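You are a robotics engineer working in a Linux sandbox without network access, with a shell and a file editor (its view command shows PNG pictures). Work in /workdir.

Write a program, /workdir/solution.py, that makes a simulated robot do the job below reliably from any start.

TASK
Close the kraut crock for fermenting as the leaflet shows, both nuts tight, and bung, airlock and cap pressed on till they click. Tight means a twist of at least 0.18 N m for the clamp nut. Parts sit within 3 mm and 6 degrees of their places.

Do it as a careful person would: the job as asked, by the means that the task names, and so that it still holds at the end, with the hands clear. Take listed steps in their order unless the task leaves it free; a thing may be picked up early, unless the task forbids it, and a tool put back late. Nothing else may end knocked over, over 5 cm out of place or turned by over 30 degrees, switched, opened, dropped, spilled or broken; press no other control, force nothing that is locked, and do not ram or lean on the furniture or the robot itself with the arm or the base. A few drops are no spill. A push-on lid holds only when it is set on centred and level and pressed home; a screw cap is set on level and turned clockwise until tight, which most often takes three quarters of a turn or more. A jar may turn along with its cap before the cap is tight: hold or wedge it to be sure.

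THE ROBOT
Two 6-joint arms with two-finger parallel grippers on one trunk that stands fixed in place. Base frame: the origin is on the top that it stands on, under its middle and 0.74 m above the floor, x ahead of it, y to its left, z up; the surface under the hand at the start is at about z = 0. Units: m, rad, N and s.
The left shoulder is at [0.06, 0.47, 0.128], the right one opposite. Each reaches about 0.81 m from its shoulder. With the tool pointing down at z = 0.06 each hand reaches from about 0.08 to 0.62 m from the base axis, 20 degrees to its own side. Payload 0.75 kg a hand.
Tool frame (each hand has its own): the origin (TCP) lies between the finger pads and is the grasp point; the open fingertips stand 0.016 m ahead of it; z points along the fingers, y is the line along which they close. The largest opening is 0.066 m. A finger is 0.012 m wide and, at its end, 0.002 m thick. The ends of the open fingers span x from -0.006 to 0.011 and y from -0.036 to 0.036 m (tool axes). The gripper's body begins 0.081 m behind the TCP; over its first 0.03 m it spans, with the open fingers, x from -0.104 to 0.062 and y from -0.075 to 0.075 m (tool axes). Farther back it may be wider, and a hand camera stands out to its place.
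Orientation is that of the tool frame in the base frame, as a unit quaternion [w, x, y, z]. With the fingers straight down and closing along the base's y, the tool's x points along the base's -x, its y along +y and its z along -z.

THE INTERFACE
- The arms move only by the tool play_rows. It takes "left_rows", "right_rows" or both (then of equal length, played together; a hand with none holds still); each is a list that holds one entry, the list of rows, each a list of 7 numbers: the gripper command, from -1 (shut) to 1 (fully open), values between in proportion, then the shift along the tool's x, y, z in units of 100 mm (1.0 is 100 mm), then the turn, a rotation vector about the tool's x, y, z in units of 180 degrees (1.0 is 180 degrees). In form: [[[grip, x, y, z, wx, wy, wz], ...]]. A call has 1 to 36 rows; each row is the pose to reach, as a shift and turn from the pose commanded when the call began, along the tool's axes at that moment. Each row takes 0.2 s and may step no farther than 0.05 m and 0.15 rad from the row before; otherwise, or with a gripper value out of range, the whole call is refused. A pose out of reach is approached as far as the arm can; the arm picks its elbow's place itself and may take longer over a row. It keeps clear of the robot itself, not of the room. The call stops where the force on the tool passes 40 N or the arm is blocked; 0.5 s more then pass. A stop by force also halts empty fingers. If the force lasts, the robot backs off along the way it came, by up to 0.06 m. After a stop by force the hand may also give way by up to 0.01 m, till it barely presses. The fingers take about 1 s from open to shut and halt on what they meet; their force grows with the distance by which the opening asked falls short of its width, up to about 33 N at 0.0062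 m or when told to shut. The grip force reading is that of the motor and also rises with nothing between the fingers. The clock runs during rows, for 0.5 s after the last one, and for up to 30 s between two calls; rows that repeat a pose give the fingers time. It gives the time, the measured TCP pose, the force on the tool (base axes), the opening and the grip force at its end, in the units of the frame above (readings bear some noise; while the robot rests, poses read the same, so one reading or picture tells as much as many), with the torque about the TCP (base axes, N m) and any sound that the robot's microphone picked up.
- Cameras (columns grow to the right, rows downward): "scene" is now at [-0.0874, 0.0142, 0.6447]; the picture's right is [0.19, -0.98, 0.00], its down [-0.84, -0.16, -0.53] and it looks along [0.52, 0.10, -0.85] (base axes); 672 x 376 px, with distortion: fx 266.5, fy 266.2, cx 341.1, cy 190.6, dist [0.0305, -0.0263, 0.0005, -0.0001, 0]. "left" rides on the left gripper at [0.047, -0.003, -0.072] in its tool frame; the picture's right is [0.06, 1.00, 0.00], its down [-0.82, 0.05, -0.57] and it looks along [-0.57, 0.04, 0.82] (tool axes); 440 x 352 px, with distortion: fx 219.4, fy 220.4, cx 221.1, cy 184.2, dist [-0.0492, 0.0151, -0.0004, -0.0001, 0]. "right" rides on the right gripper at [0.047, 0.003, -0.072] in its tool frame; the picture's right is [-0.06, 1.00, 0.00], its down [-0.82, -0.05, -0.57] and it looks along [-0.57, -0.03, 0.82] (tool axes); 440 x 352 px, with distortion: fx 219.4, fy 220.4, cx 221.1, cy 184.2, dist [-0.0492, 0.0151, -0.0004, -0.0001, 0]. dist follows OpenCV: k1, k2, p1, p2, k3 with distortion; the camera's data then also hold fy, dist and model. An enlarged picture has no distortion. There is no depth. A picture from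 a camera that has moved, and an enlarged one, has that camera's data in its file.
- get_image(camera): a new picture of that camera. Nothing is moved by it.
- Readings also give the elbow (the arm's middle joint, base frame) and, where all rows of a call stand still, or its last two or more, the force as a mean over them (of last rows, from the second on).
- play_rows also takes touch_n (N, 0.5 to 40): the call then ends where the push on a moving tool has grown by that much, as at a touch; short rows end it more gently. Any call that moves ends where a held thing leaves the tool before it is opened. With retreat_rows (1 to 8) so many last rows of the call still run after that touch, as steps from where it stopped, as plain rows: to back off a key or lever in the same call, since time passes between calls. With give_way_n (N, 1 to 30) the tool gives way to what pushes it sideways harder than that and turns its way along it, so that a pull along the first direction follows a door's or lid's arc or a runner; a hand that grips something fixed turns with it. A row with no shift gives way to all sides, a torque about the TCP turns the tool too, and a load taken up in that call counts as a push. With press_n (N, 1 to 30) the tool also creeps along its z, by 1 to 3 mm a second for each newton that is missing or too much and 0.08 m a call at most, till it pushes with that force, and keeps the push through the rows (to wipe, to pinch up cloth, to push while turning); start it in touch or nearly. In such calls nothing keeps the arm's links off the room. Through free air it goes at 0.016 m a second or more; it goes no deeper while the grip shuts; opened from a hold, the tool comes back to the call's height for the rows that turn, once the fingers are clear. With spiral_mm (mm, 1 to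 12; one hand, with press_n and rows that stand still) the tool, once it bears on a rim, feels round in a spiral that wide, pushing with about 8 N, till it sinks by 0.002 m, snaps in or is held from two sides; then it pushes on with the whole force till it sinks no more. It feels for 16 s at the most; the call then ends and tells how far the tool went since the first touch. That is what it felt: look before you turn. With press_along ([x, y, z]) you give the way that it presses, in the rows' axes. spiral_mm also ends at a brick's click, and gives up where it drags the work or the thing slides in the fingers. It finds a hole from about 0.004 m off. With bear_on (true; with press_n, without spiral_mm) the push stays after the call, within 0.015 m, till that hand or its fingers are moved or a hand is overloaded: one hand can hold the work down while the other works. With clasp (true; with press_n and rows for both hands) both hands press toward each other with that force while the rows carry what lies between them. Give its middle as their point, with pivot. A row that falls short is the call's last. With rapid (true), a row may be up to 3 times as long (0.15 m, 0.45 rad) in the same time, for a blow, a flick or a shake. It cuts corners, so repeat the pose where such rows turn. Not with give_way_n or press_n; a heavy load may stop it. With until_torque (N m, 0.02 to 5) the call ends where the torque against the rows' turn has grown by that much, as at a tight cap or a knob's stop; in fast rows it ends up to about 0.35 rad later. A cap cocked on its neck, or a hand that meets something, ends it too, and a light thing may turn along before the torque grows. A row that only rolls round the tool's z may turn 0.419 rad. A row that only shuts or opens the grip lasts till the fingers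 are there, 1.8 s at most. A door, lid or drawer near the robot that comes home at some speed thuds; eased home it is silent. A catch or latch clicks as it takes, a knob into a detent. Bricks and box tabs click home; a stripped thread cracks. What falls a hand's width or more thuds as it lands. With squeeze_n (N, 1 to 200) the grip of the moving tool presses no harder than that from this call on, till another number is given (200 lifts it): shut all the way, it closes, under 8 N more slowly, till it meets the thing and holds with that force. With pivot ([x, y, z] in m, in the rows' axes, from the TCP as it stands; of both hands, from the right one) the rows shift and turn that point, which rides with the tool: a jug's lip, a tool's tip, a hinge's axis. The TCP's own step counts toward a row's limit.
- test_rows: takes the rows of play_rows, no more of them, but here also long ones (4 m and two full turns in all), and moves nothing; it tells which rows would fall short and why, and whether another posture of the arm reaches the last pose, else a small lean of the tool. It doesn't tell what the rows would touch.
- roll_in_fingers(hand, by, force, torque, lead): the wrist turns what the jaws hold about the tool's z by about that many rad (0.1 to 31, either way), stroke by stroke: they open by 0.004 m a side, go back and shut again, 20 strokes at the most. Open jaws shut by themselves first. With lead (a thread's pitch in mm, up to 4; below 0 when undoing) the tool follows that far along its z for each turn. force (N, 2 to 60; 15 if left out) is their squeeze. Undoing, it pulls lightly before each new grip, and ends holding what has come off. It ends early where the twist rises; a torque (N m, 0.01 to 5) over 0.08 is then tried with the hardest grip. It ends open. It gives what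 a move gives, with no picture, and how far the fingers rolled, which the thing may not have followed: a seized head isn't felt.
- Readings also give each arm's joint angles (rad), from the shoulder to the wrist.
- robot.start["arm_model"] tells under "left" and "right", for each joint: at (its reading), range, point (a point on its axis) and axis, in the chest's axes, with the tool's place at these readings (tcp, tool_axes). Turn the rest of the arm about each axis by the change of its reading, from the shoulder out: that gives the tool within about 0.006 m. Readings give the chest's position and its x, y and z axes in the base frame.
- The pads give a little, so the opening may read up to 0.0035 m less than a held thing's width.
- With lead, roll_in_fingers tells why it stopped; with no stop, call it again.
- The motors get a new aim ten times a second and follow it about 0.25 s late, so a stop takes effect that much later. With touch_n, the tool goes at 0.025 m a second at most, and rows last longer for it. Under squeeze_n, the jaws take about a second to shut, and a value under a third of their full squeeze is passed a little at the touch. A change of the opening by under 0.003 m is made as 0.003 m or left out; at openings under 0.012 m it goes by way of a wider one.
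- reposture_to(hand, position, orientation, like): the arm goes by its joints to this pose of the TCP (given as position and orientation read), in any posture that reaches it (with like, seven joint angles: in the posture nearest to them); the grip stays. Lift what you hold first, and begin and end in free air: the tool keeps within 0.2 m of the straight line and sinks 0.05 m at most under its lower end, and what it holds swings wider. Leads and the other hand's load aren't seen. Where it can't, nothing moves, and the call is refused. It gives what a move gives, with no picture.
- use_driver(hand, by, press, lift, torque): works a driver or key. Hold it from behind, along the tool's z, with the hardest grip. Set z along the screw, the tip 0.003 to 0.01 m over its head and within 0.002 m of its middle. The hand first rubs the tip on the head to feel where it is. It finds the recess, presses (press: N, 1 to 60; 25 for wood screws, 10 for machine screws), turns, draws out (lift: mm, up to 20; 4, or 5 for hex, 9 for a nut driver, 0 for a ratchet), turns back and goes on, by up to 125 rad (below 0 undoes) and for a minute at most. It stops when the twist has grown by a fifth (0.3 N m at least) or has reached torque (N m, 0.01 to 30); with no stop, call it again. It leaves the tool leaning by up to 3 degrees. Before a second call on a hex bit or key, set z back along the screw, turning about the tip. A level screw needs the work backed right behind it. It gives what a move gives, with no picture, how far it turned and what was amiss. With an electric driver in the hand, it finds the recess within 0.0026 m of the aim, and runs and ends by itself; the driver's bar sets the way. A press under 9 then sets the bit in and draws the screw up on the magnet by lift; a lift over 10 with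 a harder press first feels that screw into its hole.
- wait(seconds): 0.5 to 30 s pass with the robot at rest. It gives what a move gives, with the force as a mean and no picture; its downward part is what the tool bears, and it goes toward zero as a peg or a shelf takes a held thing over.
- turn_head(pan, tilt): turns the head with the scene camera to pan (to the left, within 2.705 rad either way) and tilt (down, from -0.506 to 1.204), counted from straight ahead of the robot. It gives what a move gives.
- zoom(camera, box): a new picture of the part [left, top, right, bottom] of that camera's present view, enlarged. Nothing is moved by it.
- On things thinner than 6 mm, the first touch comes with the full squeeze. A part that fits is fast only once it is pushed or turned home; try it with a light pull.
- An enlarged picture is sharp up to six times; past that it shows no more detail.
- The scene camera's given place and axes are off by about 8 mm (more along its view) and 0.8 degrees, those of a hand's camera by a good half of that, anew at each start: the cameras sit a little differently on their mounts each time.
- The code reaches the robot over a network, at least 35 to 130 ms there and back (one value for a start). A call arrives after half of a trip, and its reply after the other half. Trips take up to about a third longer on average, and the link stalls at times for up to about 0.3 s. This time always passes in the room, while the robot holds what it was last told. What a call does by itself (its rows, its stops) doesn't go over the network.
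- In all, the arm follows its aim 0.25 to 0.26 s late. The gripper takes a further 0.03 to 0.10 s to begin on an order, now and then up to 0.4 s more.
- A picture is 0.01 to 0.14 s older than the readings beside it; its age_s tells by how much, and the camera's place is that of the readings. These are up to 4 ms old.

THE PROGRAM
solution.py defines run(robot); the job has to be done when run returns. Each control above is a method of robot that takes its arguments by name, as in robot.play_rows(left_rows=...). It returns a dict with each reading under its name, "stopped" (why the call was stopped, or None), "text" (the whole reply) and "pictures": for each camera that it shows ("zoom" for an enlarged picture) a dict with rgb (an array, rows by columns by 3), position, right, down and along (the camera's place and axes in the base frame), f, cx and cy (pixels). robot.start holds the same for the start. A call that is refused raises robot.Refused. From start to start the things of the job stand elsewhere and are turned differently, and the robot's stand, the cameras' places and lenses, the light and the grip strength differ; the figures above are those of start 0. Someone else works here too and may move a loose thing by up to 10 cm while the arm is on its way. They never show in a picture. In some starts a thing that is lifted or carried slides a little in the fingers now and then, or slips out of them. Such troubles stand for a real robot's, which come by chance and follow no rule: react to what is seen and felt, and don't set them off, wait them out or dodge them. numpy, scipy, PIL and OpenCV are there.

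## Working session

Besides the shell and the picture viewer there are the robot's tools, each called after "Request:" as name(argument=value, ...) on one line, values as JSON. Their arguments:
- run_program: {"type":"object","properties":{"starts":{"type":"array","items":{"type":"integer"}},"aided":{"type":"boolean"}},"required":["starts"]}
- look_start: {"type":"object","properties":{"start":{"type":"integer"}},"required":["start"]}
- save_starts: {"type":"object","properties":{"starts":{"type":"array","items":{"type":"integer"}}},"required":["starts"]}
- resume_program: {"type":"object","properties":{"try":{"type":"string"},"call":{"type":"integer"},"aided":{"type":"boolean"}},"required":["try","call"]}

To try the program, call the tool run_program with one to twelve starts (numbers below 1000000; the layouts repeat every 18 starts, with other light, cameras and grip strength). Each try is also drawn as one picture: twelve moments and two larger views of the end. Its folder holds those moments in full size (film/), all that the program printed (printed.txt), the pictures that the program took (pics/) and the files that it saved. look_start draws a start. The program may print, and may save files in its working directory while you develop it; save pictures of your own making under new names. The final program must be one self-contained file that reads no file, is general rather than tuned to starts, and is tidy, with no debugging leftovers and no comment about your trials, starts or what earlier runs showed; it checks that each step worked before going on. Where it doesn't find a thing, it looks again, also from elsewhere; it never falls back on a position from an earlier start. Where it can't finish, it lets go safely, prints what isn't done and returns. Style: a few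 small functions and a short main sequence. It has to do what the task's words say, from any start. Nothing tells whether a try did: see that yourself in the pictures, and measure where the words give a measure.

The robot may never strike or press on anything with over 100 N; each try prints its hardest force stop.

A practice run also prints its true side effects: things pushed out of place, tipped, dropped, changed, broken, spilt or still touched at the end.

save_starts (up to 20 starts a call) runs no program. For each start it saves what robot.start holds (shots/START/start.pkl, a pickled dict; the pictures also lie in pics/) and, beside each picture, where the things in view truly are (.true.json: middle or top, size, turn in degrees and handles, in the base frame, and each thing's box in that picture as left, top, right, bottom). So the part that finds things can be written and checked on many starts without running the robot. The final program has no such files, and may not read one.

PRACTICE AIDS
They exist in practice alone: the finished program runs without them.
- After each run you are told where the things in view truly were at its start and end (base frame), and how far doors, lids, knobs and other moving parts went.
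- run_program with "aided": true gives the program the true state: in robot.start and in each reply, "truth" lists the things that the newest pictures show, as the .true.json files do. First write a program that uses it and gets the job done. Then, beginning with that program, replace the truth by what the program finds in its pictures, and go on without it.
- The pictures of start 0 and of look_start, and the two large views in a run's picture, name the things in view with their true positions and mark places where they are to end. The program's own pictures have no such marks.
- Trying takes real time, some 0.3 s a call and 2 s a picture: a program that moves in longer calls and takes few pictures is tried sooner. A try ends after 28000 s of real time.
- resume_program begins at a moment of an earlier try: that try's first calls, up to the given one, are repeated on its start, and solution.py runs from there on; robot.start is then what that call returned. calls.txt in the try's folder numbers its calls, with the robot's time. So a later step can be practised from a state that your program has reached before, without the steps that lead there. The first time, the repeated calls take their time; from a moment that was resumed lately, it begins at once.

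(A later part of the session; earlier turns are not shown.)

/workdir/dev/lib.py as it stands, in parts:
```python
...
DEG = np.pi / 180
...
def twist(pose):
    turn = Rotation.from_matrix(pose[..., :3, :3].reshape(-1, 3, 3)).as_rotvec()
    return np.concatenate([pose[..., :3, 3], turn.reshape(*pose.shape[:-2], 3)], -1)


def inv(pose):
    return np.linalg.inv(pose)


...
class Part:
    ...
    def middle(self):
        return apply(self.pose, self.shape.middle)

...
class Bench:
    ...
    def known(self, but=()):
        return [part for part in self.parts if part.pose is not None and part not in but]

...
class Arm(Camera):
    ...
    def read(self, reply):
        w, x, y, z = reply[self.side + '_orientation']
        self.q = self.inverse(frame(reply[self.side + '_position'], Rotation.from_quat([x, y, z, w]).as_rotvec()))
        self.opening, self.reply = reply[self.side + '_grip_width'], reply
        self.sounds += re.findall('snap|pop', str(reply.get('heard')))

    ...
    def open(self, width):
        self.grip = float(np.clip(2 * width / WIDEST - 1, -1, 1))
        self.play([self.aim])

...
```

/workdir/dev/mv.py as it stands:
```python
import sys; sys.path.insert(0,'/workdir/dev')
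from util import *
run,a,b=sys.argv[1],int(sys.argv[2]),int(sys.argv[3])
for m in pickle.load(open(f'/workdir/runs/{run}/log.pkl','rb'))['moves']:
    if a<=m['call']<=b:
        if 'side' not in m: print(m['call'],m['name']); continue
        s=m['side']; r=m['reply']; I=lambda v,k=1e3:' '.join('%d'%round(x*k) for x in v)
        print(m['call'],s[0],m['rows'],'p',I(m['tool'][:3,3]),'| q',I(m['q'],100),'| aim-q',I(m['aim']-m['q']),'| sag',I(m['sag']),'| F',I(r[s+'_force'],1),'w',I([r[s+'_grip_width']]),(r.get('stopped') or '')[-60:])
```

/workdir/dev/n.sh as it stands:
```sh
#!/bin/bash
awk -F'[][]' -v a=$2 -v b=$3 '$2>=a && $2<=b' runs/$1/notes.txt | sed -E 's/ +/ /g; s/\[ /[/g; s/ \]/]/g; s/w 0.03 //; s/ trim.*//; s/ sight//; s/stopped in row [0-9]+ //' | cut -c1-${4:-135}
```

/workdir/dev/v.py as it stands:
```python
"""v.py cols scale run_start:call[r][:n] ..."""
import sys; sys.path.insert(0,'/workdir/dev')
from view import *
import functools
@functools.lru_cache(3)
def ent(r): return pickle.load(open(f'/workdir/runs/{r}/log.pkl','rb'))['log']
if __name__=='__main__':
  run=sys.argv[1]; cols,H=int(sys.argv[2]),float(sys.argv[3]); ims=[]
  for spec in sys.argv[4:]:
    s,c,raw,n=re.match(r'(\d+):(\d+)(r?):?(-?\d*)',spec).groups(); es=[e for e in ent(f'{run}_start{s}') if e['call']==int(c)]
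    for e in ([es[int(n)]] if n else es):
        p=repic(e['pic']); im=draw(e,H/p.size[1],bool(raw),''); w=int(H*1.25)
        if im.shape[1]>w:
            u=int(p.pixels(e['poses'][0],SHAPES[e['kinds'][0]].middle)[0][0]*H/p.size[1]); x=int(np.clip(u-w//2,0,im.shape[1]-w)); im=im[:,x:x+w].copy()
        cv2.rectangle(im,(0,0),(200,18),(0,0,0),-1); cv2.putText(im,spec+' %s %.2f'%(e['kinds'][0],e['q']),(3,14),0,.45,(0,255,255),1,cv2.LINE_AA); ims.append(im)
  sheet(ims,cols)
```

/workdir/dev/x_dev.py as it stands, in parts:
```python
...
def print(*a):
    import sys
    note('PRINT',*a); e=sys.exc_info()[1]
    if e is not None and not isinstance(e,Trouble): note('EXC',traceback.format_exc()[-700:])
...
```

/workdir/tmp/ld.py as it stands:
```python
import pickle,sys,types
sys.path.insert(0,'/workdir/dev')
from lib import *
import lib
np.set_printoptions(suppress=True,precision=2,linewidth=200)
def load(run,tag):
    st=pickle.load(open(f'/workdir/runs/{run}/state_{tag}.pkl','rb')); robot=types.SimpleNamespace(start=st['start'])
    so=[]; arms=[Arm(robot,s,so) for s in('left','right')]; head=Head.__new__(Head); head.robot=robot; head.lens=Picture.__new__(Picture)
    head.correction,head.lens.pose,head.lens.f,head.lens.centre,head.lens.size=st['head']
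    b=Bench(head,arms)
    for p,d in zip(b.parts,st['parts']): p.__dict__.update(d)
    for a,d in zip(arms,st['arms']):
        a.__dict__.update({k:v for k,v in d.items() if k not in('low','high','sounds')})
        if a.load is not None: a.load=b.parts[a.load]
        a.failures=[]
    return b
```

View /workdir/runs/040_start113/film.png

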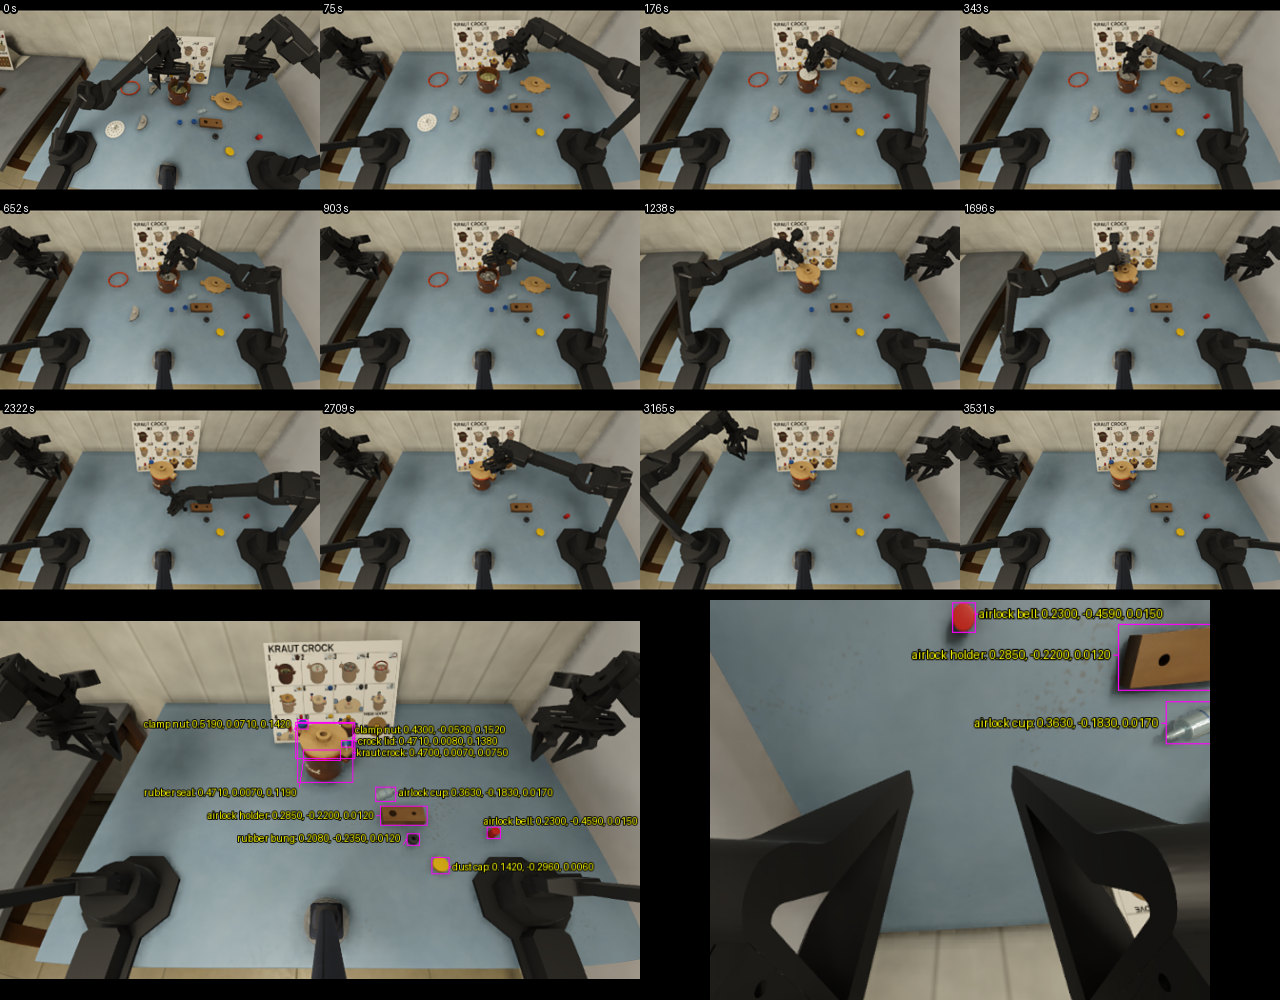

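```bash
cd /workdir && dev/n.sh 040_start113 769 1232 150 | awk '/ h /{printf "%s %s %s %s | ",$1,$3,$5,$7; next} {printf "%s %s %s %s %s\n",$4,$5,$8,$9,$10}' | head -60; cat tmp/nu4.py; ls runs/040_start113/; python3 dev/v.py 040 3 330 113:771 113:1077 113:1231 113:1321
```

```text
7 45.0   
0.89 0.88 [79.4 -0.7 149.1]
[782] 141.6 0.17 0.00 | 0.78 0.88 [78.8 -0.4 149.1]
[796] 141.6 0.34 0.12 | 0.76 0.84 [78.7 -0.6 149.]
[809] 141.5 0.50 0.01 | 0.82 0.87 [78.9 -0.4 148.8]
[823] 141.3 0.67 -0.06 | 0.79 0.87 [78.8 -0.4 148.6]
[833] 141.2 0.84 -0.06 | 0.78 0.86 [78.7 -0.2 148.4]
[846] 140.9 1.00 0.02 | 0.81 0.88 [78.8 -0.5 148.3]
[858] 140.8 1.17 0.10 | 0.76 0.87 [78.6 -0.2 148.1]
[871] 140.6 1.34 -0.06 | 0.76 0.89 [78.7 -0.4 147.9]
[883] 140.4 1.50 0.02 | 0.79 0.87 [78.8 -0.6 147.7]
[896] 140.3 1.67 0.01 | 0.75 0.86 [78.9 -0.5 147.5]
[905] 140.0 1.83 -0.01 | 0.78 0.85 [78.7 -0.3 147.4]
[919] 139.9 2.00 -0.07 | 0.76 0.84 [79. -0.7 147.1]
[933] 139.6 2.17 -0.08 | 0.74 0.85 [78.7 -0.5 147.2]
[945] 139.7 2.33 0.02 | 0.83 0.84 [78.7 -0.6 146.9]
[959] 139.4 2.50 -0.05 | 0.76 0.85 [79. -0.9 146.5]
[973] 139.0 2.67 -0.09 | 0.77 0.84 [78.8 -0.6 146.6]
[987] 139.1 2.84 -0.01 | 0.78 0.84 [78.7 -0.5 146.5]
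[1001] 139.1 3.00 0.01 | 0.79 0.82 [79.1 -0.7 145.9]
[1013] 138.5 3.17 0.00 | 0.81 0.85 [79.1 -0.6 145.9]
[1026] 138.4 3.34 -0.05 | 0.79 0.85 [78.8 -0.3 146.]
[1038] 138.5 3.50 -0.11 | 0.74 0.84 [78.8 -0.6 145.7]
[1049] 138.3 3.67 -0.05 | 0.72 0.83 [79. -0.5 145.4]
[1063] 138.0 3.84 -0.05 | 0.77 0.83 [78.9 -0.5 145.1]
[1077] 137.7 4.00 -0.04 | 0.81 0.81 [78.8 -0.2 145.2]
[1087] 137.7 4.17 -0.11 | 0.81 0.83 [78.8 -0.2 145.]
[1102] 137.5 4.34 -0.09 | 0.79 0.78 [78.7 -0.6 144.7]
[1115] 137.2 4.50 0.00 | 0.86 0.82 [78.4 0. 144.6]
[1124] 137.2 4.67 -0.08 | 0.83 0.83 [79. -0.6 144.3]
[1138] 136.9 4.84 -0.16 | 0.78 0.84 [79.2 -0.6 143.9]
[1148] 136.4 5.00 -0.07 | 0.84 0.85 [78.8 -0.1 144.]
[1160] 136.6 5.17 -0.05 | 0.86 0.82 [78.6 -0. 143.9]
[1174] 136.5 5.34 -0.05 | 0.77 0.82 [78.6 -0.4 143.8]
[1189] 136.3 5.50 -0.12 | 0.83 0.8 [78.7 0.1 143.4]
[1203] 135.9 5.67 -0.11 | 0.85 0.81 [78.7 0.1 143.2]
[1215] 135.8 5.84 -0.00 | 0.8 0.68 [78.2 0.4 143.2]
[1229] 135.8 5.90 0.03 | 0.75 0.67 [78.4 -0.2 142.8]
run1 1603 182  
import sys,re; sys.path.insert(0,'/workdir/dev')
from util import *
for rs in sys.argv[1:]:
    L=pickle.load(open(f'/workdir/runs/{rs}/log.pkl','rb'))['log']; N=open(f'/workdir/runs/{rs}/notes.txt').read()
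    P=[(int(m[1]),int(m[2])) for m in re.finditer(r'\[(\d+)\] h [\d.]+ turn (-?\d+)',N)]
    tr={}
    for e in L:
        if e['tag']!='sight' or e['kinds'][0]!='nut': continue
        c=[t for t in e['truth'] if t['name']=='kraut crock']
        if not c: continue
        m=e['poses'][0][:3,3]; n=[t for t in e['truth'] if 'nut' in t['name'] and norm(np.array(t['centre'][:2])-m[:2])<.02]
        if not n or n[0]['centre'][2]>.1495: continue
        n=n[0]; c=c[0]; side=np.sign((np.array(n['centre'])-c['centre'])[:2]@(np.cos(c['yaw']*DEG),np.sin(c['yaw']*DEG)))
        tr.setdefault(side,{})[e['call']]=(n['yaw']-c['yaw'],round((n['centre'][2]+sum(n['foot_top_z']))/3*1e3-100,2))
    for side,d in tr.items():
        ks=sorted(d); cum=0; out=[]; last=None
        for a,b in zip([ks[0]]+ks,ks):
            cmd=[t for c,t in P if a<c<b]; cmd=cmd[0] if cmd else 0
            cum+=(d[a][0]-d[b][0]-cmd+300)%360-300+cmd if cmd>100 else (d[a][0]-d[b][0]+90)%360-90
            if d[b][1]!=last: out.append('%d:%.1f'%(cum,d[b][1])); last=d[b][1]
        print(rs,int(side),'total %d'%cum,'y0 %d'%d[ks[0]][0],'|',*out[:14])
calls.txt
film
film.png
log.pkl
notes.txt
pics
printed.txt
solution.py
state_chk1.pkl
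state_chk2.pkl
state_exc.pkl
state_grid.pkl
state_lid.pkl
state_ready.pkl
state_run1.pkl
state_seal.pkl
state_stone1.pkl
state_stone2.pkl
```

View /workdir/tmp/a.png

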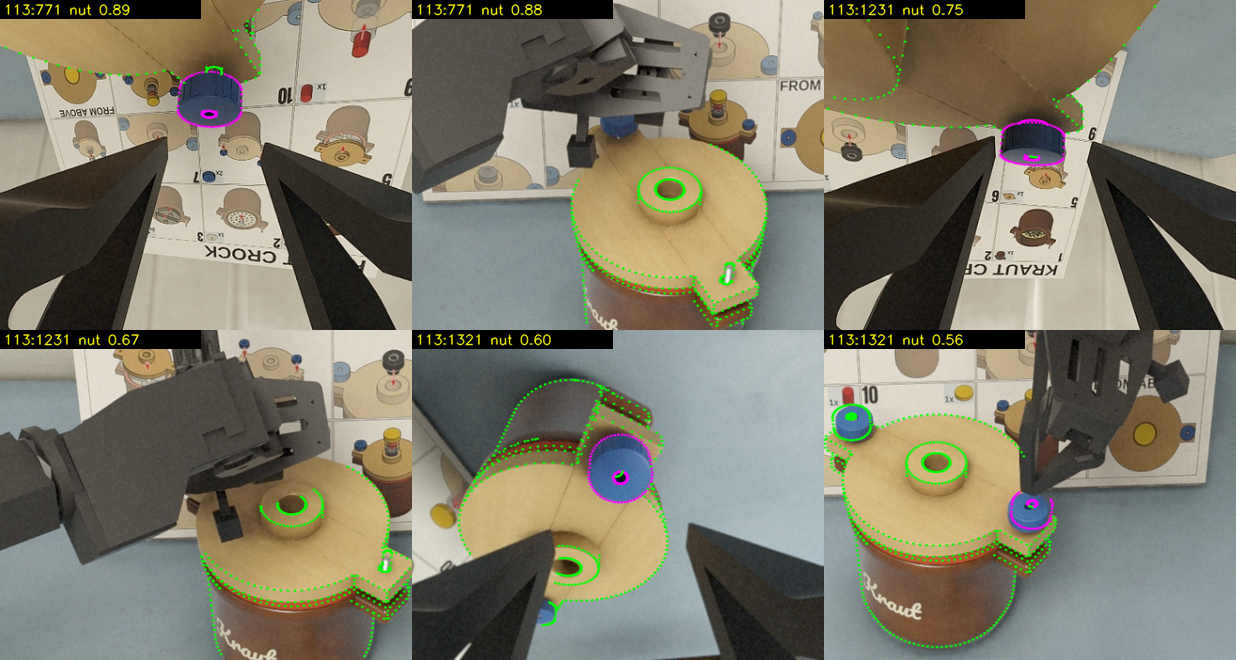

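```bash
cd /workdir && cat > tmp/drift.py <<'E'
import pickle,numpy as np,sys,re
sys.path.insert(0,'dev')
from lib import *
np.set_printoptions(suppress=True,precision=1,linewidth=200)
for rs in sys.argv[1:]:
    L=pickle.load(open(f'runs/{rs}/log.pkl','rb'))['log']; N=open(f'runs/{rs}/notes.txt').read()
    S=[(int(m[1]),m[2]) for m in re.finditer(r'\[(\d+)\] stroke (.*)',N)]
    E=[e for e in L if e['tag']=='sight' and e['kinds'][0]=='nut'][1::2]
    print(rs)
    for (a,s),(b,_) in zip(S,S[1:]+[(1e9,0)]):
        H=[int(m[1]) for m in re.finditer(r'\[(\d+)\] h ',N) if a<int(m[1])<b]
        if not H: continue
        es=[e for e in E if a<e['call']<H[-1]+4]
        C=[e['poses'][1] for e in es]; n=[e['poses'][0][:3,3] for e in es]
        print('  ',a,s,'n',len(H),'nut',(n[-1]-n[0])[:2]*1e3,'crock',(C[-1]-C[0])[:2,3]*1e3,'%.0f'%(twist(C[-1]@inv(C[0]))[5]/DEG),'z %.1f %.1f'%(n[0][2]*1e3,n[-1][2]*1e3),'q %.2f %.2f'%(es[0]['q'],es[-1]['q']))
E
python3 tmp/drift.py 040_start113 040_start114 040_start109 040_start111 040_start116 040_start122 040_start123 040_start117
```

```text
040_start113
   769 left 7 45.0 n 36 nut [ 0.  62.3] crock [24.1 35.6] 26 z 141.6 135.4 q 0.88 0.67
040_start114
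   707 left 18 5.0 n 13 nut [-8.3  3.1] crock [-2.   3.4] 4 z 140.4 134.7 q 0.91 0.89
   929 left 8 35.0 n 31 nut [-7.9 -3.2] crock [-5.  -3.1] -2 z 140.9 134.3 q 0.82 0.78
   1300 left 4 30.0 n 30 nut [-1.9 -0.8] crock [-0.3 -0.5] -1 z 135.4 134.6 q 0.89 0.84
   1689 left 4 40.0 n 25 nut [7.4 0.1] crock [-1.7 -0.7] 7 z 136.1 135.6 q 0.55 0.50
   2041 right 4 40.0 n 30 nut [-7.8 -3.2] crock [-0.8 -3.7] -5 z 135.0 134.8 q 0.89 0.88
   2441 left 3 30.0 n 30 nut [-31.2   4.7] crock [-11.1   0.4] -15 z 134.4 135.0 q 0.88 0.87
   2837 left 4 25.0 n 24 nut [-14.1   5.3] crock [-4.9  1. ] -7 z 134.8 135.0 q 0.90 0.86
   3142 left 4 5.0 n 12 nut [ 0.6 -0.2] crock [0.2 0. ] -0 z 134.7 134.4 q 0.90 0.89
   3302 left 4 20.0 n 24 nut [-3.8  2. ] crock [-1.2  0.5] -2 z 135.1 134.6 q 0.86 0.89
040_start109
   534 left 32 0.0 n 7 nut [-1.5  1.1] crock [-0.4  1.1] 1 z 141.7 135.8 q 0.86 0.89
   735 left 9 35.0 n 27 nut [-10.   -1.7] crock [-5.2 -2. ] -4 z 141.0 134.7 q 0.82 0.69
   1102 left 4 25.0 n 11 nut [-1.3 -0.1] crock [-0.8 -0.2] -1 z 135.4 135.5 q 0.86 0.87
   1248 left 4 0.0 n 12 nut [ 0.2 -0.1] crock [-0.1 -0. ] -0 z 135.0 134.9 q 0.90 0.89
   1401 left 4 25.0 n 4 nut [-0.2 -0. ] crock [ 0.1 -0. ] -0 z 135.6 135.4 q 0.86 0.87
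040_start111
   622 left 32 0.0 n 7 nut [1.5 0.6] crock [0.7 0.7] -0 z 141.1 135.1 q 0.89 0.89
   797 right 11 25.0 n 22 nut [-2.3 -1.3] crock [-0.3 -1.7] -2 z 141.3 135.3 q 0.87 0.84
   1091 right 4 15.0 n 21 nut [-0.9 -0.4] crock [ 0.1 -0.2] -1 z 135.6 135.5 q 0.86 0.86
   1354 left 4 0.0 n 11 nut [ 0.2 -0.2] crock [0.1 0. ] -0 z 135.9 135.6 q 0.89 0.87
   1495 right 4 15.0 n 5 nut [-0.4 -0.5] crock [-0. -0.] -0 z 135.4 135.8 q 0.83 0.85
040_start116
   655 left 10 25.0 n 24 nut [-0.9  0.6] crock [-0.1  0.2] -0 z 141.3 135.6 q 0.91 0.90
   1006 right 32 0.0 n 7 nut [-4.2 -3.4] crock [ 0.1 -3.4] -3 z 141.1 135.2 q 0.90 0.89
   1134 right 4 0.0 n 11 nut [ 1.9 -0.7] crock [ 0.7 -0.5] 1 z 135.1 134.5 q 0.89 0.89
   1282 left 4 20.0 n 23 nut [0.5 0.4] crock [0.  0.3] -1 z 135.4 135.8 q 0.89 0.92
   1574 right 4 0.0 n 3 nut [-0.3 -0.5] crock [ 0.3 -0.1] 0 z 135.0 135.8 q 0.88 0.88
040_start122
   487 right 9 30.0 n 27 nut [  5.4 -14.4] crock [ 2.5 -5.8] -6 z 140.6 134.5 q 0.94 0.91
   918 right 32 0.0 n 7 nut [-1.9  3.5] crock [-1.3  1.1] -2 z 141.1 135.0 q 0.80 0.77
   1050 right 4 0.0 n 12 nut [0.  0.5] crock [0.2 0.1] -0 z 135.2 135.7 q 0.83 0.74
   1209 right 4 25.0 n 11 nut [-0.  -0.9] crock [0.2 0. ] -0 z 134.7 134.9 q 0.94 0.93
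   1359 right 4 0.0 n 3 nut [-0.1  0.1] crock [0. 0.] -0 z 135.1 135.1 q 0.82 0.77
040_start123
   597 left 16 10.0 n 15 nut [2.5 0.1] crock [0.5 0.4] -1 z 141.4 135.6 q 0.89 0.87
   840 right 32 0.0 n 7 nut [21.6 -8.8] crock [11.6 -7.7] 7 z 141.5 135.2 q 0.89 0.86
   976 right 4 0.0 n 11 nut [ 0.1 -0.2] crock [ 0.1 -0. ] -0 z 135.4 135.8 q 0.85 0.86
   1120 left 4 10.0 n 16 nut [ 0.5 -0.2] crock [0.1 0. ] -0 z 135.8 135.6 q 0.85 0.85
   1323 right 4 0.0 n 3 nut [-0.   0.1] crock [0.  0.2] -0 z 135.9 135.7 q 0.84 0.85
040_start117
   563 left 32 0.0 n 7 nut [-1.8  0.6] crock [-0.5  0.9] 1 z 140.9 135.5 q 0.90 0.87
   736 right 11 20.0 n 22 nut [-10.2  -6.1] crock [-0.8 -7.3] -7 z 141.0 135.1 q 0.87 0.87
   1053 right 4 10.0 n 11 nut [-0.1  0.2] crock [0.1 0. ] -0 z 135.5 134.7 q 0.86 0.86
   1198 left 4 0.0 n 12 nut [ 2.7 -0.1] crock [1.  0.2] -2 z 135.2 135.8 q 0.89 0.88
   1354 right 4 10.0 n 3 nut [-0.4 -0. ] crock [-0.1 -0.1] -0 z 135.4 135.1 q 0.86 0.86
```

```bash
cd /workdir && dev/n.sh 040_start114 1240 3610 150 | grep -E ' h |stroke|PRINT|saved' | awk '/ h /{printf "%s/%s ",$3,$7; next} {print "\n" $0}'
```

```text
134.9/0.04 134.3/-0.06 134.3/-0.17 134.6/-0.13 
[1287] == saved run2 1767 s cpu 211

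[1300] stroke left 4 30.0
135.4/-0.10,-0.01 134.9/0.02,-0.04 135.1/-0.01,0.01 134.8/0.17,0.16 135.0/0.17,0.06 135.4/0.17,0.10 134.8/0.16,0.17 134.8/0.20,0.13 134.7/0.22,0.19 135.3/0.13,0.18 135.2/0.18,0.18 135.4/0.21,0.23 135.1/0.15,0.19 134.8/0.18,0.22 134.7/0.18,0.16 135.2/0.22,0.15 134.9/0.27,0.10 134.7/0.28,0.08 134.7/0.25,0.14 134.5/0.19,0.11 134.6/0.19,0.15 134.8/0.10,0.13 134.4/0.18,0.11 135.0/0.20,0.10 135.0/0.19,0.17 134.5/0.21,0.19 134.7/0.19,0.16 135.2/0.18,0.15 134.9/0.18,0.13 134.6/0.17,0.10 
[1675] PRINT trying again: the nut does not get tight

[1689] stroke left 4 40.0
136.1/0.11,0.15 135.8/0.14,0.12 135.7/0.11,0.13 135.4/0.13,0.15 135.8/0.13,0.20 135.8/0.13,0.13 135.4/0.20,0.17 135.3/0.11,0.18 135.5/0.20,0.18 135.5/0.11,0.21 135.4/0.00,0.12 135.3/0.14,0.18 135.6/0.04,0.12 135.6/0.09,0.12 135.4/0.09,0.08 135.3/0.12,0.03 135.3/0.05,0.00 135.3/0.10,-0.01 135.2/0.11,0.09 135.4/0.23,0.04 135.4/0.20,0.10 135.3/0.18,0.01 135.4/0.20,-0.03 135.3/0.10,0.08 135.5/0.23,0.01 
[2026] PRINT trying again: the nut is not seen at the crock

[2041] stroke right 4 40.0
135.0/0.11,0.09 135.1/0.13,0.05 135.0/0.14,0.03 135.1/0.12,-0.02 135.1/0.17,0.07 135.1/0.16,-0.07 135.0/0.08,0.01 135.1/0.12,0.01 135.2/0.13,0.06 135.1/0.11,0.01 135.1/0.08,-0.03 135.1/0.10,0.09 135.2/0.06,0.06 135.0/0.14,0.08 135.0/0.08,-0.01 134.9/0.17,0.02 135.0/0.11,0.10 135.0/0.13,0.00 135.0/0.11,0.03 134.9/0.11,-0.04 134.8/0.07,0.04 134.9/0.06,0.04 134.9/0.06,0.02 134.9/-0.00,-0.01 134.9/0.13,0.09 134.9/0.14,0.09 135.0/0.06,0.15 134.9/0.08,0.06 134.9/0.04,0.06 134.8/0.10,0.03 
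[2426] PRINT trying again: the nut does not get tight

[2441] stroke left 3 30.0
134.4/0.22,0.18 135.0/0.20,0.14 135.1/0.17,0.20 134.7/0.17,0.19 134.8/0.21,0.19 135.0/0.10,0.10 134.2/0.24,0.10 135.2/0.04,0.11 134.9/0.12,0.15 135.1/0.24,0.12 135.0/0.17,0.09 135.0/0.12,0.15 135.2/0.23,0.13 134.9/0.18,0.15 135.1/0.11,0.11 135.3/0.21,0.16 135.0/0.15,0.16 135.1/0.15,0.13 135.0/0.15,0.11 135.1/0.12,0.17 135.0/0.23,0.13 135.0/0.15,0.14 135.2/0.11,0.11 135.1/0.13,0.21 134.9/0.17,0.12 135.3/0.14,0.18 135.2/0.14,0.17 135.3/0.24,0.23 135.2/0.11,0.20 135.0/0.10,0.12 
[2823] PRINT trying again: the nut does not get tight

[2837] stroke left 4 25.0
134.8/0.15,0.14 134.8/0.08,0.09 135.2/0.24,0.17 135.1/0.18,0.06 135.1/0.21,0.10 134.9/0.26,0.11 134.8/0.21,0.13 135.0/0.21,0.06 134.9/0.23,0.09 134.8/0.27,0.11 134.6/0.21,0.13 134.9/0.24,0.13 134.6/0.24,0.18 134.6/0.24,0.13 134.6/0.27,0.22 134.4/0.22,0.10 134.6/0.26,0.16 134.7/0.25,0.14 134.8/0.27,0.20 134.6/0.23,0.09 135.0/0.23,0.10 134.8/0.21,0.13 134.9/0.27,0.15 135.0/0.30,0.14 
[3130] == saved tight2 3632 s cpu 421

[3142] stroke left 4 5.0
134.7/0.09,0.12 134.5/0.11,0.12 134.6/0.06,0.19 134.6/0.21,0.24 134.4/0.22,0.24 134.4/0.32,0.27 134.5/0.27,0.31 134.4/0.25,0.27 134.4/0.29,0.34 134.5/0.29,0.42 134.5/0.25,0.36 134.4/0.27,0.35 
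[3290] == saved tight1 3796 s cpu 440

[3302] stroke left 4 20.0
135.1/0.19,0.05 134.8/0.24,0.11 134.8/0.21,0.13 134.3/0.16,0.12 134.5/0.17,0.16 134.4/0.18,0.11 134.6/0.15,0.19 134.5/0.22,0.12 134.5/0.18,0.18 134.4/0.14,0.20 134.3/0.17,0.16 134.3/0.20,0.16 134.6/0.26,0.19 134.3/0.24,0.14 134.4/0.25,0.13 134.5/0.20,0.13 134.4/0.24,0.14 134.3/0.19,0.15 134.6/0.27,0.17 134.5/0.26,0.13 134.4/0.21,0.17 134.6/0.23,0.16 134.5/0.19,0.15 134.6/0.29,0.16 
[3603] == saved again2 4097 s cpu 473
```

```bash
cd /workdir && dev/n.sh 040_start123 1428 1500 150; python3 dev/mv.py 040_start123 1436 1476 | cut -c1-150; echo; dev/n.sh 040_start114 225 345 150; echo; dev/n.sh 040_start111 202 340 150; echo; dev/n.sh 040_start113 166 300 150
```

```text
[1428] bung r 0.92 0.88 own 0.89/0.87 [0.5 -0.6 148.8] mis [0.2 -0.8 0.3]
[1428] == saved bung 1869 s cpu 196
[1450] picked cup right cost 6.3 lean 1 w 31.7 [0.2 -0. -1.6 -0. 0. -0.1]
[1470] STOP (right hand): the force on the tool passed its limit at 40 N (the readings are from after th
[1471] PRINT trying again: the arm was held up: (right hand): the force on the tool passed its limit at 40 N (the readings are from after the stop); t
[1497] picked cup right cost 5.7 lean 49 w 31.7 [-1.7 -0.5 0.7 -1.6 1.2 -0.4]
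1438 r 1 p 298 -476 252 | q 0 -39 189 0 163 -1 | aim-q 0 -19 -3 -1 -1 2 | sag -2 -1 1 2 2 0 | F 8 0 2 w 47 
1440 r 8 p 406 -444 73 | q 6 11 199 5 105 -47 | aim-q -1 2 0 5 -2 -8 | sag -2 -1 1 2 2 0 | F 3 -1 6 w 47 
1442 r 1 p 405 -444 73 | q 7 11 199 5 105 -46 | aim-q -2 0 0 5 -2 -8 | sag -3 0 1 2 3 -2 | F 1 0 5 w 47 
1443 r 3 p 405 -445 54 | q 6 14 202 5 99 -47 | aim-q -4 0 3 0 -6 -4 | sag -3 0 1 2 3 -2 | F 3 1 5 w 47 
1444 r 4 p 406 -445 35 | q 6 18 204 5 92 -48 | aim-q -1 0 5 0 -6 3 | sag -2 0 2 2 2 -1 | F 2 0 7 w 47 
1445 r 15 p 405 -445 31 | q 6 18 206 4 90 -47 | aim-q -2 -19 -4 4 0 -3 | sag -2 0 3 2 1 -1 | F 1 0 -2 w 47 
1446 r 4 p 404 -445 29 | q 6 19 206 4 90 -47 | aim-q -1 1 -4 3 0 -1 | sag -2 0 3 2 1 -1 | F -2 0 3 w 47 
1447 r 2 p 403 -445 29 | q 6 19 206 4 90 -47 | aim-q -3 -18 -3 3 -3 -2 | sag -2 0 3 2 1 -1 | F 2 0 -2 w 47 
1448 r 1 p 403 -446 29 | q 6 18 206 4 90 -47 | aim-q -2 -18 -4 3 -3 -2 | sag -2 0 3 2 1 -1 | F 9 1 0 w 32 
1449 r 6 p 402 -446 73 | q 6 10 200 4 106 -48 | aim-q 1 -37 -7 -1 -4 3 | sag -2 0 3 2 1 -1 | F 1 0 -10 w 32 
1452 play_rows
1453 r 34 p 232 -18 73 | q 119 50 137 4 126 -39 | aim-q -1 -4 1 0 -5 0 | sag -2 -1 4 2 -5 -1 | F 1 3 6 w 32 
1455 r 5 p 232 -18 41 | q 119 54 142 4 117 -38 | aim-q 5 5 0 9 -9 2 | sag -1 1 3 3 -2 1 | F 0 -6 10 w 32 
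1456 r 2 p 232 -17 35 | q 119 55 143 4 116 -38 | aim-q 8 2 3 4 -9 -1 | sag 1 7 1 4 -2 0 | F 1 -3 10 w 32 
1457 r 15 p 231 -16 34 | q 120 55 143 4 115 -38 | aim-q 3 -18 -2 2 0 0 | sag 3 8 2 2 -3 1 | F 2 4 2 w 32 
1458 r 4 p 230 -16 34 | q 120 55 143 4 115 -38 | aim-q 3 7 -2 2 1 0 | sag 3 8 2 2 -3 1 | F 4 6 15 w 32 
1459 r 4 p 230 -16 34 | q 120 55 143 4 115 -38 | aim-q 2 13 -1 2 1 -2 | sag 3 8 2 2 -3 1 | F 0 -2 13 w 32 
1460 r 4 p 230 -16 34 | q 120 55 143 4 115 -38 | aim-q 2 19 -1 2 1 -2 | sag 3 8 2 2 -3 1 | F -2 -7 13 w 32 
1461 r 4 p 230 -15 34 | q 120 55 143 4 115 -38 | aim-q 2 25 -1 2 0 -3 | sag 3 8 2 2 -3 1 | F -3 -12 15 w 32 
1462 r 2 p 230 -15 34 | q 120 55 143 4 115 -38 | aim-q 3 -18 -3 2 -3 1 | sag 3 8 2 2 -3 1 | F 3 7 4 w 32 
1463 r 1 p 231 -15 34 | q 120 55 143 4 114 -38 | aim-q 4 -17 -5 2 2 2 | sag 3 8 2 2 -3 1 | F 3 7 2 w 48 
1464 r 6 p 229 -17 72 | q 120 51 137 4 126 -38 | aim-q 0 -43 -19 2 6 0 | sag 3 8 2 2 -3 1 | F 0 -2 -9 w 48 
1465 r 1 p 229 -15 75 | q 120 50 137 4 126 -38 | aim-q -1 -41 -13 2 5 1 | sag 3 4 -2 2 -1 1 | F 2 2 -6 w 48 
1467 r 18 p 231 -24 70 | q 103 23 211 162 41 -196 | aim-q 0 -1 3 12 -5 -10 | sag 3 4 -2 2 -1 1 | F 1 3 5 w 48 
1469 r 1 p 231 -24 70 | q 103 23 211 162 41 -196 | aim-q 0 -2 4 14 -5 -14 | sag 3 2 0 5 0 -3 | F 0 2 4 w 48 
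1470 play_rows
1471 reposture_to
1472 r 7 p 222 -15 126 | q 83 41 183 144 120 -126 | aim-q 0 -41 -13 0 7 2 | sag 3 2 0 5 0 -3 | F -1 -1 -9 w 48 
1474 play_rows
1475 r 32 p 297 -475 249 | q 0 -39 190 1 164 -1 | aim-q 3 8 -15 -5 -6 3 | sag 3 1 0 5 1 -2 | F -10 1 -7 w 48 
1476 reposture_to

[225] stone l 0.55 0.69 own 0.60/0.47 [-0.3 29.2 94.5] mis [0.5 0.9 1.1]
[225] == saved stone1 353 s cpu 50
[250] picked stone left cost 3.2 lean 19 w 14.7 [-0. 0.3 -0.2 0.4 -0. -0.2]
[255] stone l 0.6 0.8 own 0.81/0.83 [0.1 -32.2 148.8] mis [2.6 55.1 3.]
[258] stone l 0.57 0.83 own 0.50/1.00 [0.3 -29.3 141.5] mis [0.4 47.9 0.4]
[267] stone l 0.6 0.78 own 0.57/0.97 [1.4 -29. 128.] mis [1.6 34.4 4.]
[270] stone l 0.5 0.74 own 0.47/0.42 [-0.3 -29.9 101.9] mis [0.5 8.2 0.4]
[281] stone l 0.52 0.77 own 0.15/0.64 [-1.3 -31.6 94.9] mis [2.4 1.2 1.]
[283] stone l 0.55 0.76 own 0.17/0.64 [-1.5 -31.7 94.7] mis [2.6 1. 1.]
[289] stone l 0.42 0.71 own 0.89/0.32 [3.1 -21. 105.4] mis [9.1 11.8 65.]
[289] PRINT trying again: the stone has shifted too far in the fingers
[325] PRINT trying again: the stone lies otherwise than it seemed

[202] stone l 0.76 0.72 own 0.86/0.82 [-0. 29.8 94.] mis [0.2 0.4 1.]
[202] == saved stone1 315 s cpu 48
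[226] picked stone left cost 5.1 lean 30 w 14.8 [0.7 -0.1 0.6 0. -0. -0.2]
[254] picked stone left cost 2.1 lean 11 w 14.8 [-0.1 -0.6 1.4 -0.1 -0.1 -0.1]
[259] stone l 0.65 0.81 own 0.66/0.97 [-0. -31.1 149.6] mis [1.5 55.9 3.5]
[262] stone l 0.65 0.79 own 0.66/0.98 [0.6 -26.8 143.6] mis [2.8 50. 0.9]
[271] stone l 0.63 0.83 own 0.51/0.98 [0.1 -29.2 138.8] mis [0.4 45.1 0.7]
[275] stone l 0.67 0.79 own 0.65/0.98 [-0.2 -29.6 131.3] mis [0.2 37.7 0.7]
[278] stone l 0.57 0.71 own 0.70/0.17 [1. -25.2 109.9] mis [4.4 16.3 38.7]
[278] PRINT trying again: the stone has shifted too far in the fingers
[319] PRINT trying again: the stone lies otherwise than it seemed

[166] grid r 0.73 0.75 own 0.92/0.94 [0.4 -0.1 94.4] mis [0.4 0.8 0.4]
[166] == saved grid 256 s cpu 39
[188] picked stone left cost 6.4 lean 9 w 14.7 [-3.5 -0.3 4. 0.3 1.2 -1.9]
[221] picked stone right cost 5.4 lean 30 w 14.7 [0.2 -0.9 1.2 -1. 0. 0.9]
[225] stone r 0.61 0.69 own 0.78/0.17 [0.7 25. 150.6] mis [4.7 57. 0.7]
[228] stone r 0.57 0.65 own 0.88/0.19 [-0.2 27.6 140.2] mis [2. 46.5 0.7]
[235] stone r 0.54 0.66 own 0.82/0.17 [0.5 29.5 138.7] mis [0.5 45. 0.7]
[244] stone r 0.55 0.62 own 0.80/0.15 [-1.2 30.1 125.3] mis [1.3 31.7 1.4]
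[247] stone r 0.5 0.63 own 0.42/0.39 [-0.4 28. 103.7] mis [1.6 10. 1.3]
[259] stone r 0.43 0.62 own 0.55/0.00 [2.7 34.4 97.4] mis [5.5 3.7 31.7]
[261] stone r 0.44 0.62 own 0.43/0.00 [2.5 34.2 97.5] mis [5.2 3.8 31.8]
[261] PRINT trying again: the stone has shifted too far in the fingers
```

```bash
cd /workdir && python3 - <<'E'
import pickle,numpy as np,sys
sys.path.insert(0,'tmp')
from ld import *
M=pickle.load(open('runs/040_start123/log.pkl','rb'))['moves']
for m in M:
    if m['call'] in (1469,1470,1490,1491,1492):
        print(m['call'],m['reply']['text'][:200] if m['call']==1470 else '', m['reply']['right_position'],m['reply']['right_force'],m['reply']['right_elbow'], m.get('tool'))
b=load('040_start123','bung')
print([(p.kind,p.middle.round(3)) for p in b.known()])
E
python3 dev/v.py 040 4 250 123:1468 114:270 114:281 114:289 111:275 111:278 113:247 113:259
```

```text
1469  [0.2374, -0.0224, 0.071] [0.5, 1.5, 4.2] [0.126, -0.3619, 0.4059] [[-0.   -1.    0.    0.23]
 [-0.64  0.    0.76 -0.02]
 [-0.76  0.   -0.64  0.07]
 [ 0.    0.    0.    1.  ]]
1470 clock: 2641.0
left_position: [0.2971, 0.47, 0.2503]
left_orientation: [0.004, 0.0, 1.0, -0.003]
left_force: [-0.7, 0.7, -0.3]
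left_moment: [-0.02, 0.02, 0.01]
left_grip_width: 0.0418
left_grasp_force: [0.2321, -0.0123, 0.0816] [10.9, 11.6, -1.5] [0.1961, -0.3229, 0.3601] None
1490  [0.2297, -0.0144, 0.0345] [-0.1, 2.0, 5.7] [0.1359, -0.3351, 0.3919] [[-0.   -1.   -0.    0.22]
 [-0.64  0.    0.77 -0.02]
 [-0.77  0.   -0.64  0.03]
 [ 0.    0.    0.    1.  ]]
1491  [0.2292, -0.0154, 0.03] [-0.7, -0.4, -1.5] [0.133, -0.3341, 0.3921] [[-0.   -1.    0.03  0.22]
 [-0.65  0.02  0.76 -0.02]
 [-0.76 -0.02 -0.65  0.03]
 [ 0.    0.    0.    1.  ]]
1492  [0.2296, -0.0144, 0.0318] [-2.1, -1.7, 0.5] [0.133, -0.3341, 0.3921] [[ 0.   -1.    0.03  0.22]
 [-0.65  0.02  0.76 -0.02]
 [-0.76 -0.02 -0.65  0.03]
 [ 0.    0.    0.    1.  ]]
[('leaflet', array([ 0.68, -0.04,  0.14])), ('crock', array([ 0.39, -0.03,  0.07])), ('holder', array([ 0.28, -0.22,  0.01])), ('lid', array([ 0.39, -0.03,  0.14])), ('grid', array([ 0.4 , -0.03,  0.09])), ('seal', array([ 0.4 , -0.03,  0.12])), ('stone', array([ 0.36, -0.02,  0.09])), ('stone', array([ 0.42, -0.03,  0.09])), ('cap', array([ 0.26, -0.35,  0.01])), ('bell', array([ 0.1 , -0.24,  0.01])), ('nut', array([0.4 , 0.05, 0.14])), ('nut', array([ 0.39, -0.11,  0.14])), ('bung', array([ 0.4 , -0.03,  0.15])), ('cup', array([ 0.42, -0.44,  0.02]))]
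```

View /workdir/tmp/a.png

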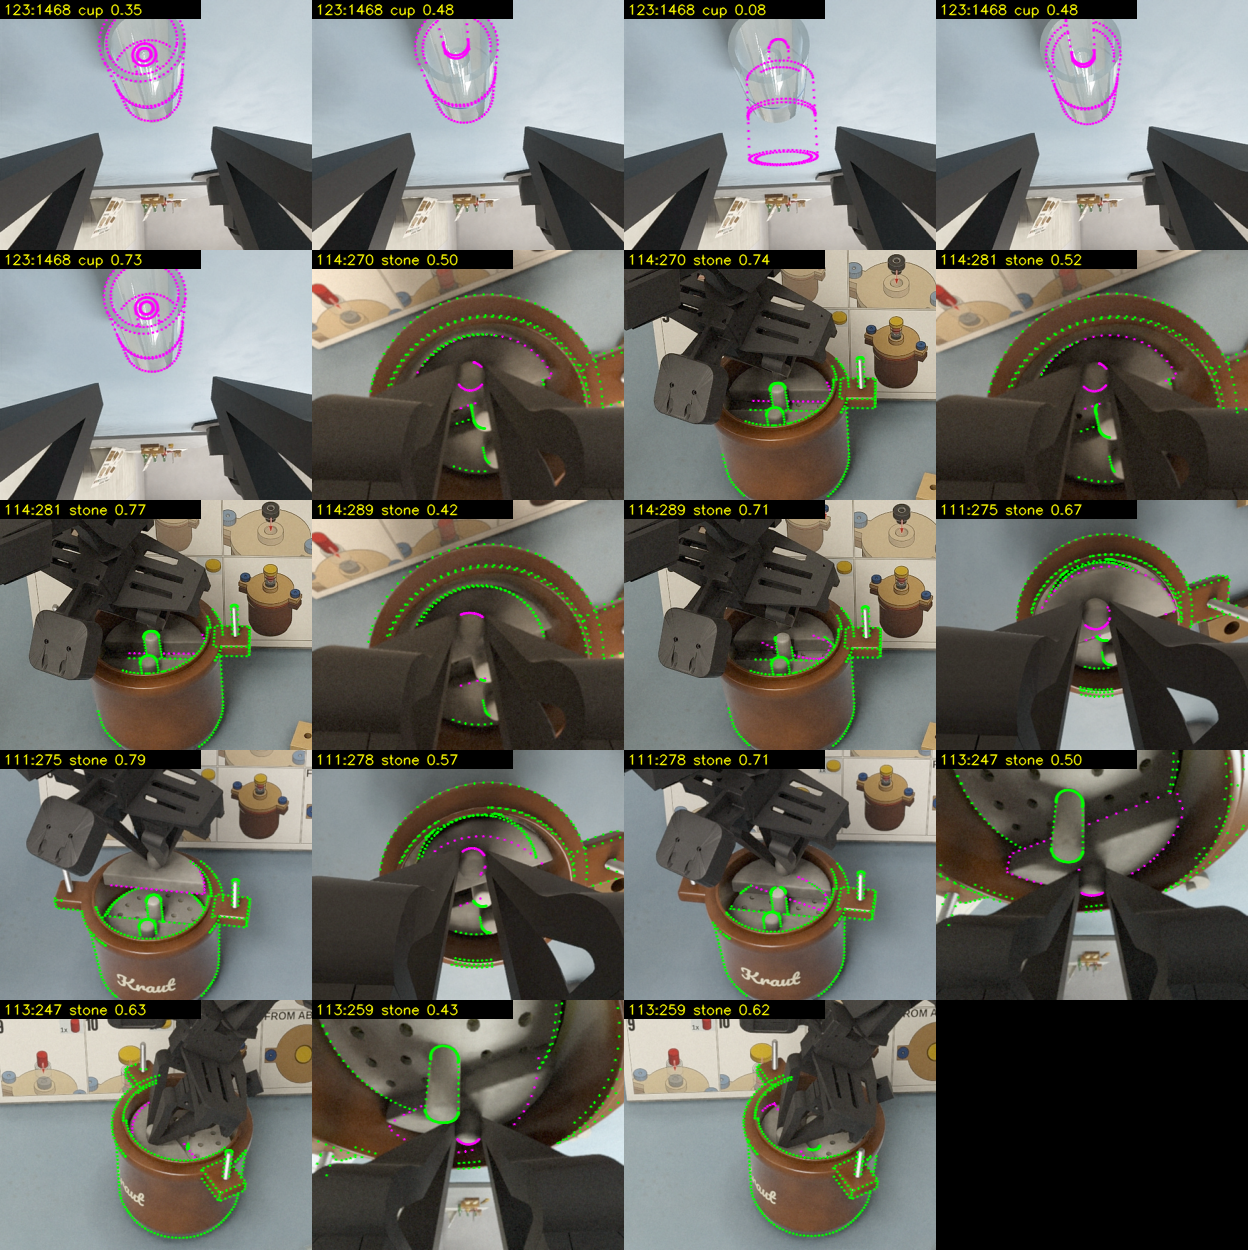

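```bash
cd /workdir && python3 - <<'E'
import re,glob,numpy as np
for f in sorted(glob.glob('runs/040_*/notes.txt')):
    N=open(f).read(); print(f[14:17])
    for blk in N.split('stroke ')[1:]:
        head=blk.split('\n')[0].split(); lean=float(head[2])
        R=[(float(m[1]),float(m[2]),float(m[3])) for m in re.finditer(r'turns ([\d.]+) T (-?[\d.]+),(-?[\d.]+)',blk)]
        if not R or '114' in f: continue
        thr=.05+.18*np.cos(np.radians(lean))
        print('  ',head[0][0],int(lean),'%.2f'%R[0][0],'thr %d'%(thr*100),' '.join('%d/%d'%(a*100,b*100) for _,a,b in R))
E
```

```text
109
   l 25 5.94 thr 21 -1/-3 -3/-3 -9/-6 1/6 5/14 17/12 26/23 21/25 21/24 21/19 23/24
   l 0 5.94 thr 23 10/7 7/9 15/15 19/25 28/31 34/34 28/35 25/34 26/33 20/32 22/33 25/33
   l 25 6.40 thr 21 23/22 19/20 21/22 32/25
110
   r 5 5.94 thr 22 4/2 7/4 4/3 7/16 14/25 26/18 26/21 30/21 21/21 22/23 23/22 20/28
   l 0 5.94 thr 23 6/7 9/12 13/14 16/18 22/18 30/34 26/38 31/35 34/32 31/28 33/31 33/32
   r 5 6.45 thr 22 25/26 23/23 18/31 23/32
111
   r 15 5.94 thr 22 4/-3 -5/-1 2/3 -3/7 7/16 20/14 20/16 18/22 22/18 21/19 21/20 21/22 13/20 18/21 23/22 19/20 20/18 21/15 26/22 25/12 28/22
   l 0 5.94 thr 23 7/7 10/7 11/10 13/17 19/24 25/33 30/21 25/25 37/25 28/22 28/26
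   r 15 6.83 thr 22 28/13 26/17 30/20 31/20 25/21
113
114
115
   l 0 5.94 thr 23 2/3 7/6 5/8 9/12 20/26 30/21 35/33 27/37 27/35 34/34 45/32 35/36
   l 0 5.94 thr 23 9/7 6/7 14/13 18/19 24/26 35/32 31/33 28/32 26/33 21/36 22/33 25/31
   l 0 6.41 thr 23 33/27 36/28 40/34
116
   r 0 5.94 thr 23 7/6 10/10 7/8 11/13 16/21 22/24 27/23 26/28 27/31 24/24 31/27
   l 20 5.94 thr 21 6/-2 -3/-1 -2/3 6/5 18/6 14/18 13/16 20/22 11/20 14/27 20/24 15/15 18/16 25/20 28/18 18/16 22/15 19/6 27/5 27/11 25/13 22/14 24/25
   r 0 6.40 thr 23 33/30 33/28 30/34
117
   r 10 5.95 thr 22 0/4 5/5 1/4 13/13 28/27 24/28 25/25 30/28 30/26 28/25 31/24
   l 0 5.94 thr 23 9/10 4/9 9/13 14/18 17/25 27/28 31/23 36/36 37/43 34/41 31/38 27/40
   r 10 6.40 thr 22 33/26 34/20 28/28
121
   r 15 5.94 thr 22 2/0 12/3 4/-2 0/10 17/21 20/19 18/23 20/23 17/16 24/16 24/17 28/18 26/17 25/20 28/22 30/16
   l 0 5.94 thr 23 5/7 12/15 16/21 18/22 28/28 21/32 27/31 21/24 24/33 28/28 31/30 30/30
   r 15 6.60 thr 22 28/22 26/22 35/25
122
   r 0 5.94 thr 23 8/10 7/9 10/10 7/11 13/15 22/27 28/37 35/33 35/32 35/34 35/41 32/40
   r 25 5.95 thr 21 -7/3 2/-2 3/11 12/21 23/23 24/23 24/30 27/21 14/18 26/23 28/19
   r 0 6.41 thr 23 32/34 31/39 34/40
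123
   r 0 5.95 thr 23 7/8 7/6 5/6 8/11 15/18 26/28 31/24 26/34 21/34 21/33 18/30
   l 10 5.94 thr 22 10/10 9/1 8/8 6/7 14/20 26/23 9/2 18/26 22/18 21/20 23/21 19/19 24/20 25/13 28/21 33/23
   r 0 6.40 thr 23 36/32 20/35 25/33
124
   r 0 5.94 thr 23 7/6 7/7 9/11 12/15 19/28 32/32 37/40 37/38 32/40 31/42 28/41 28/31
   r 15 5.94 thr 22 10/9 5/12 11/16 15/16 25/27 23/21 25/28 21/28 32/25 28/30 26/28 31/32
   r 0 6.42 thr 23 34/36 33/40 37/35
```

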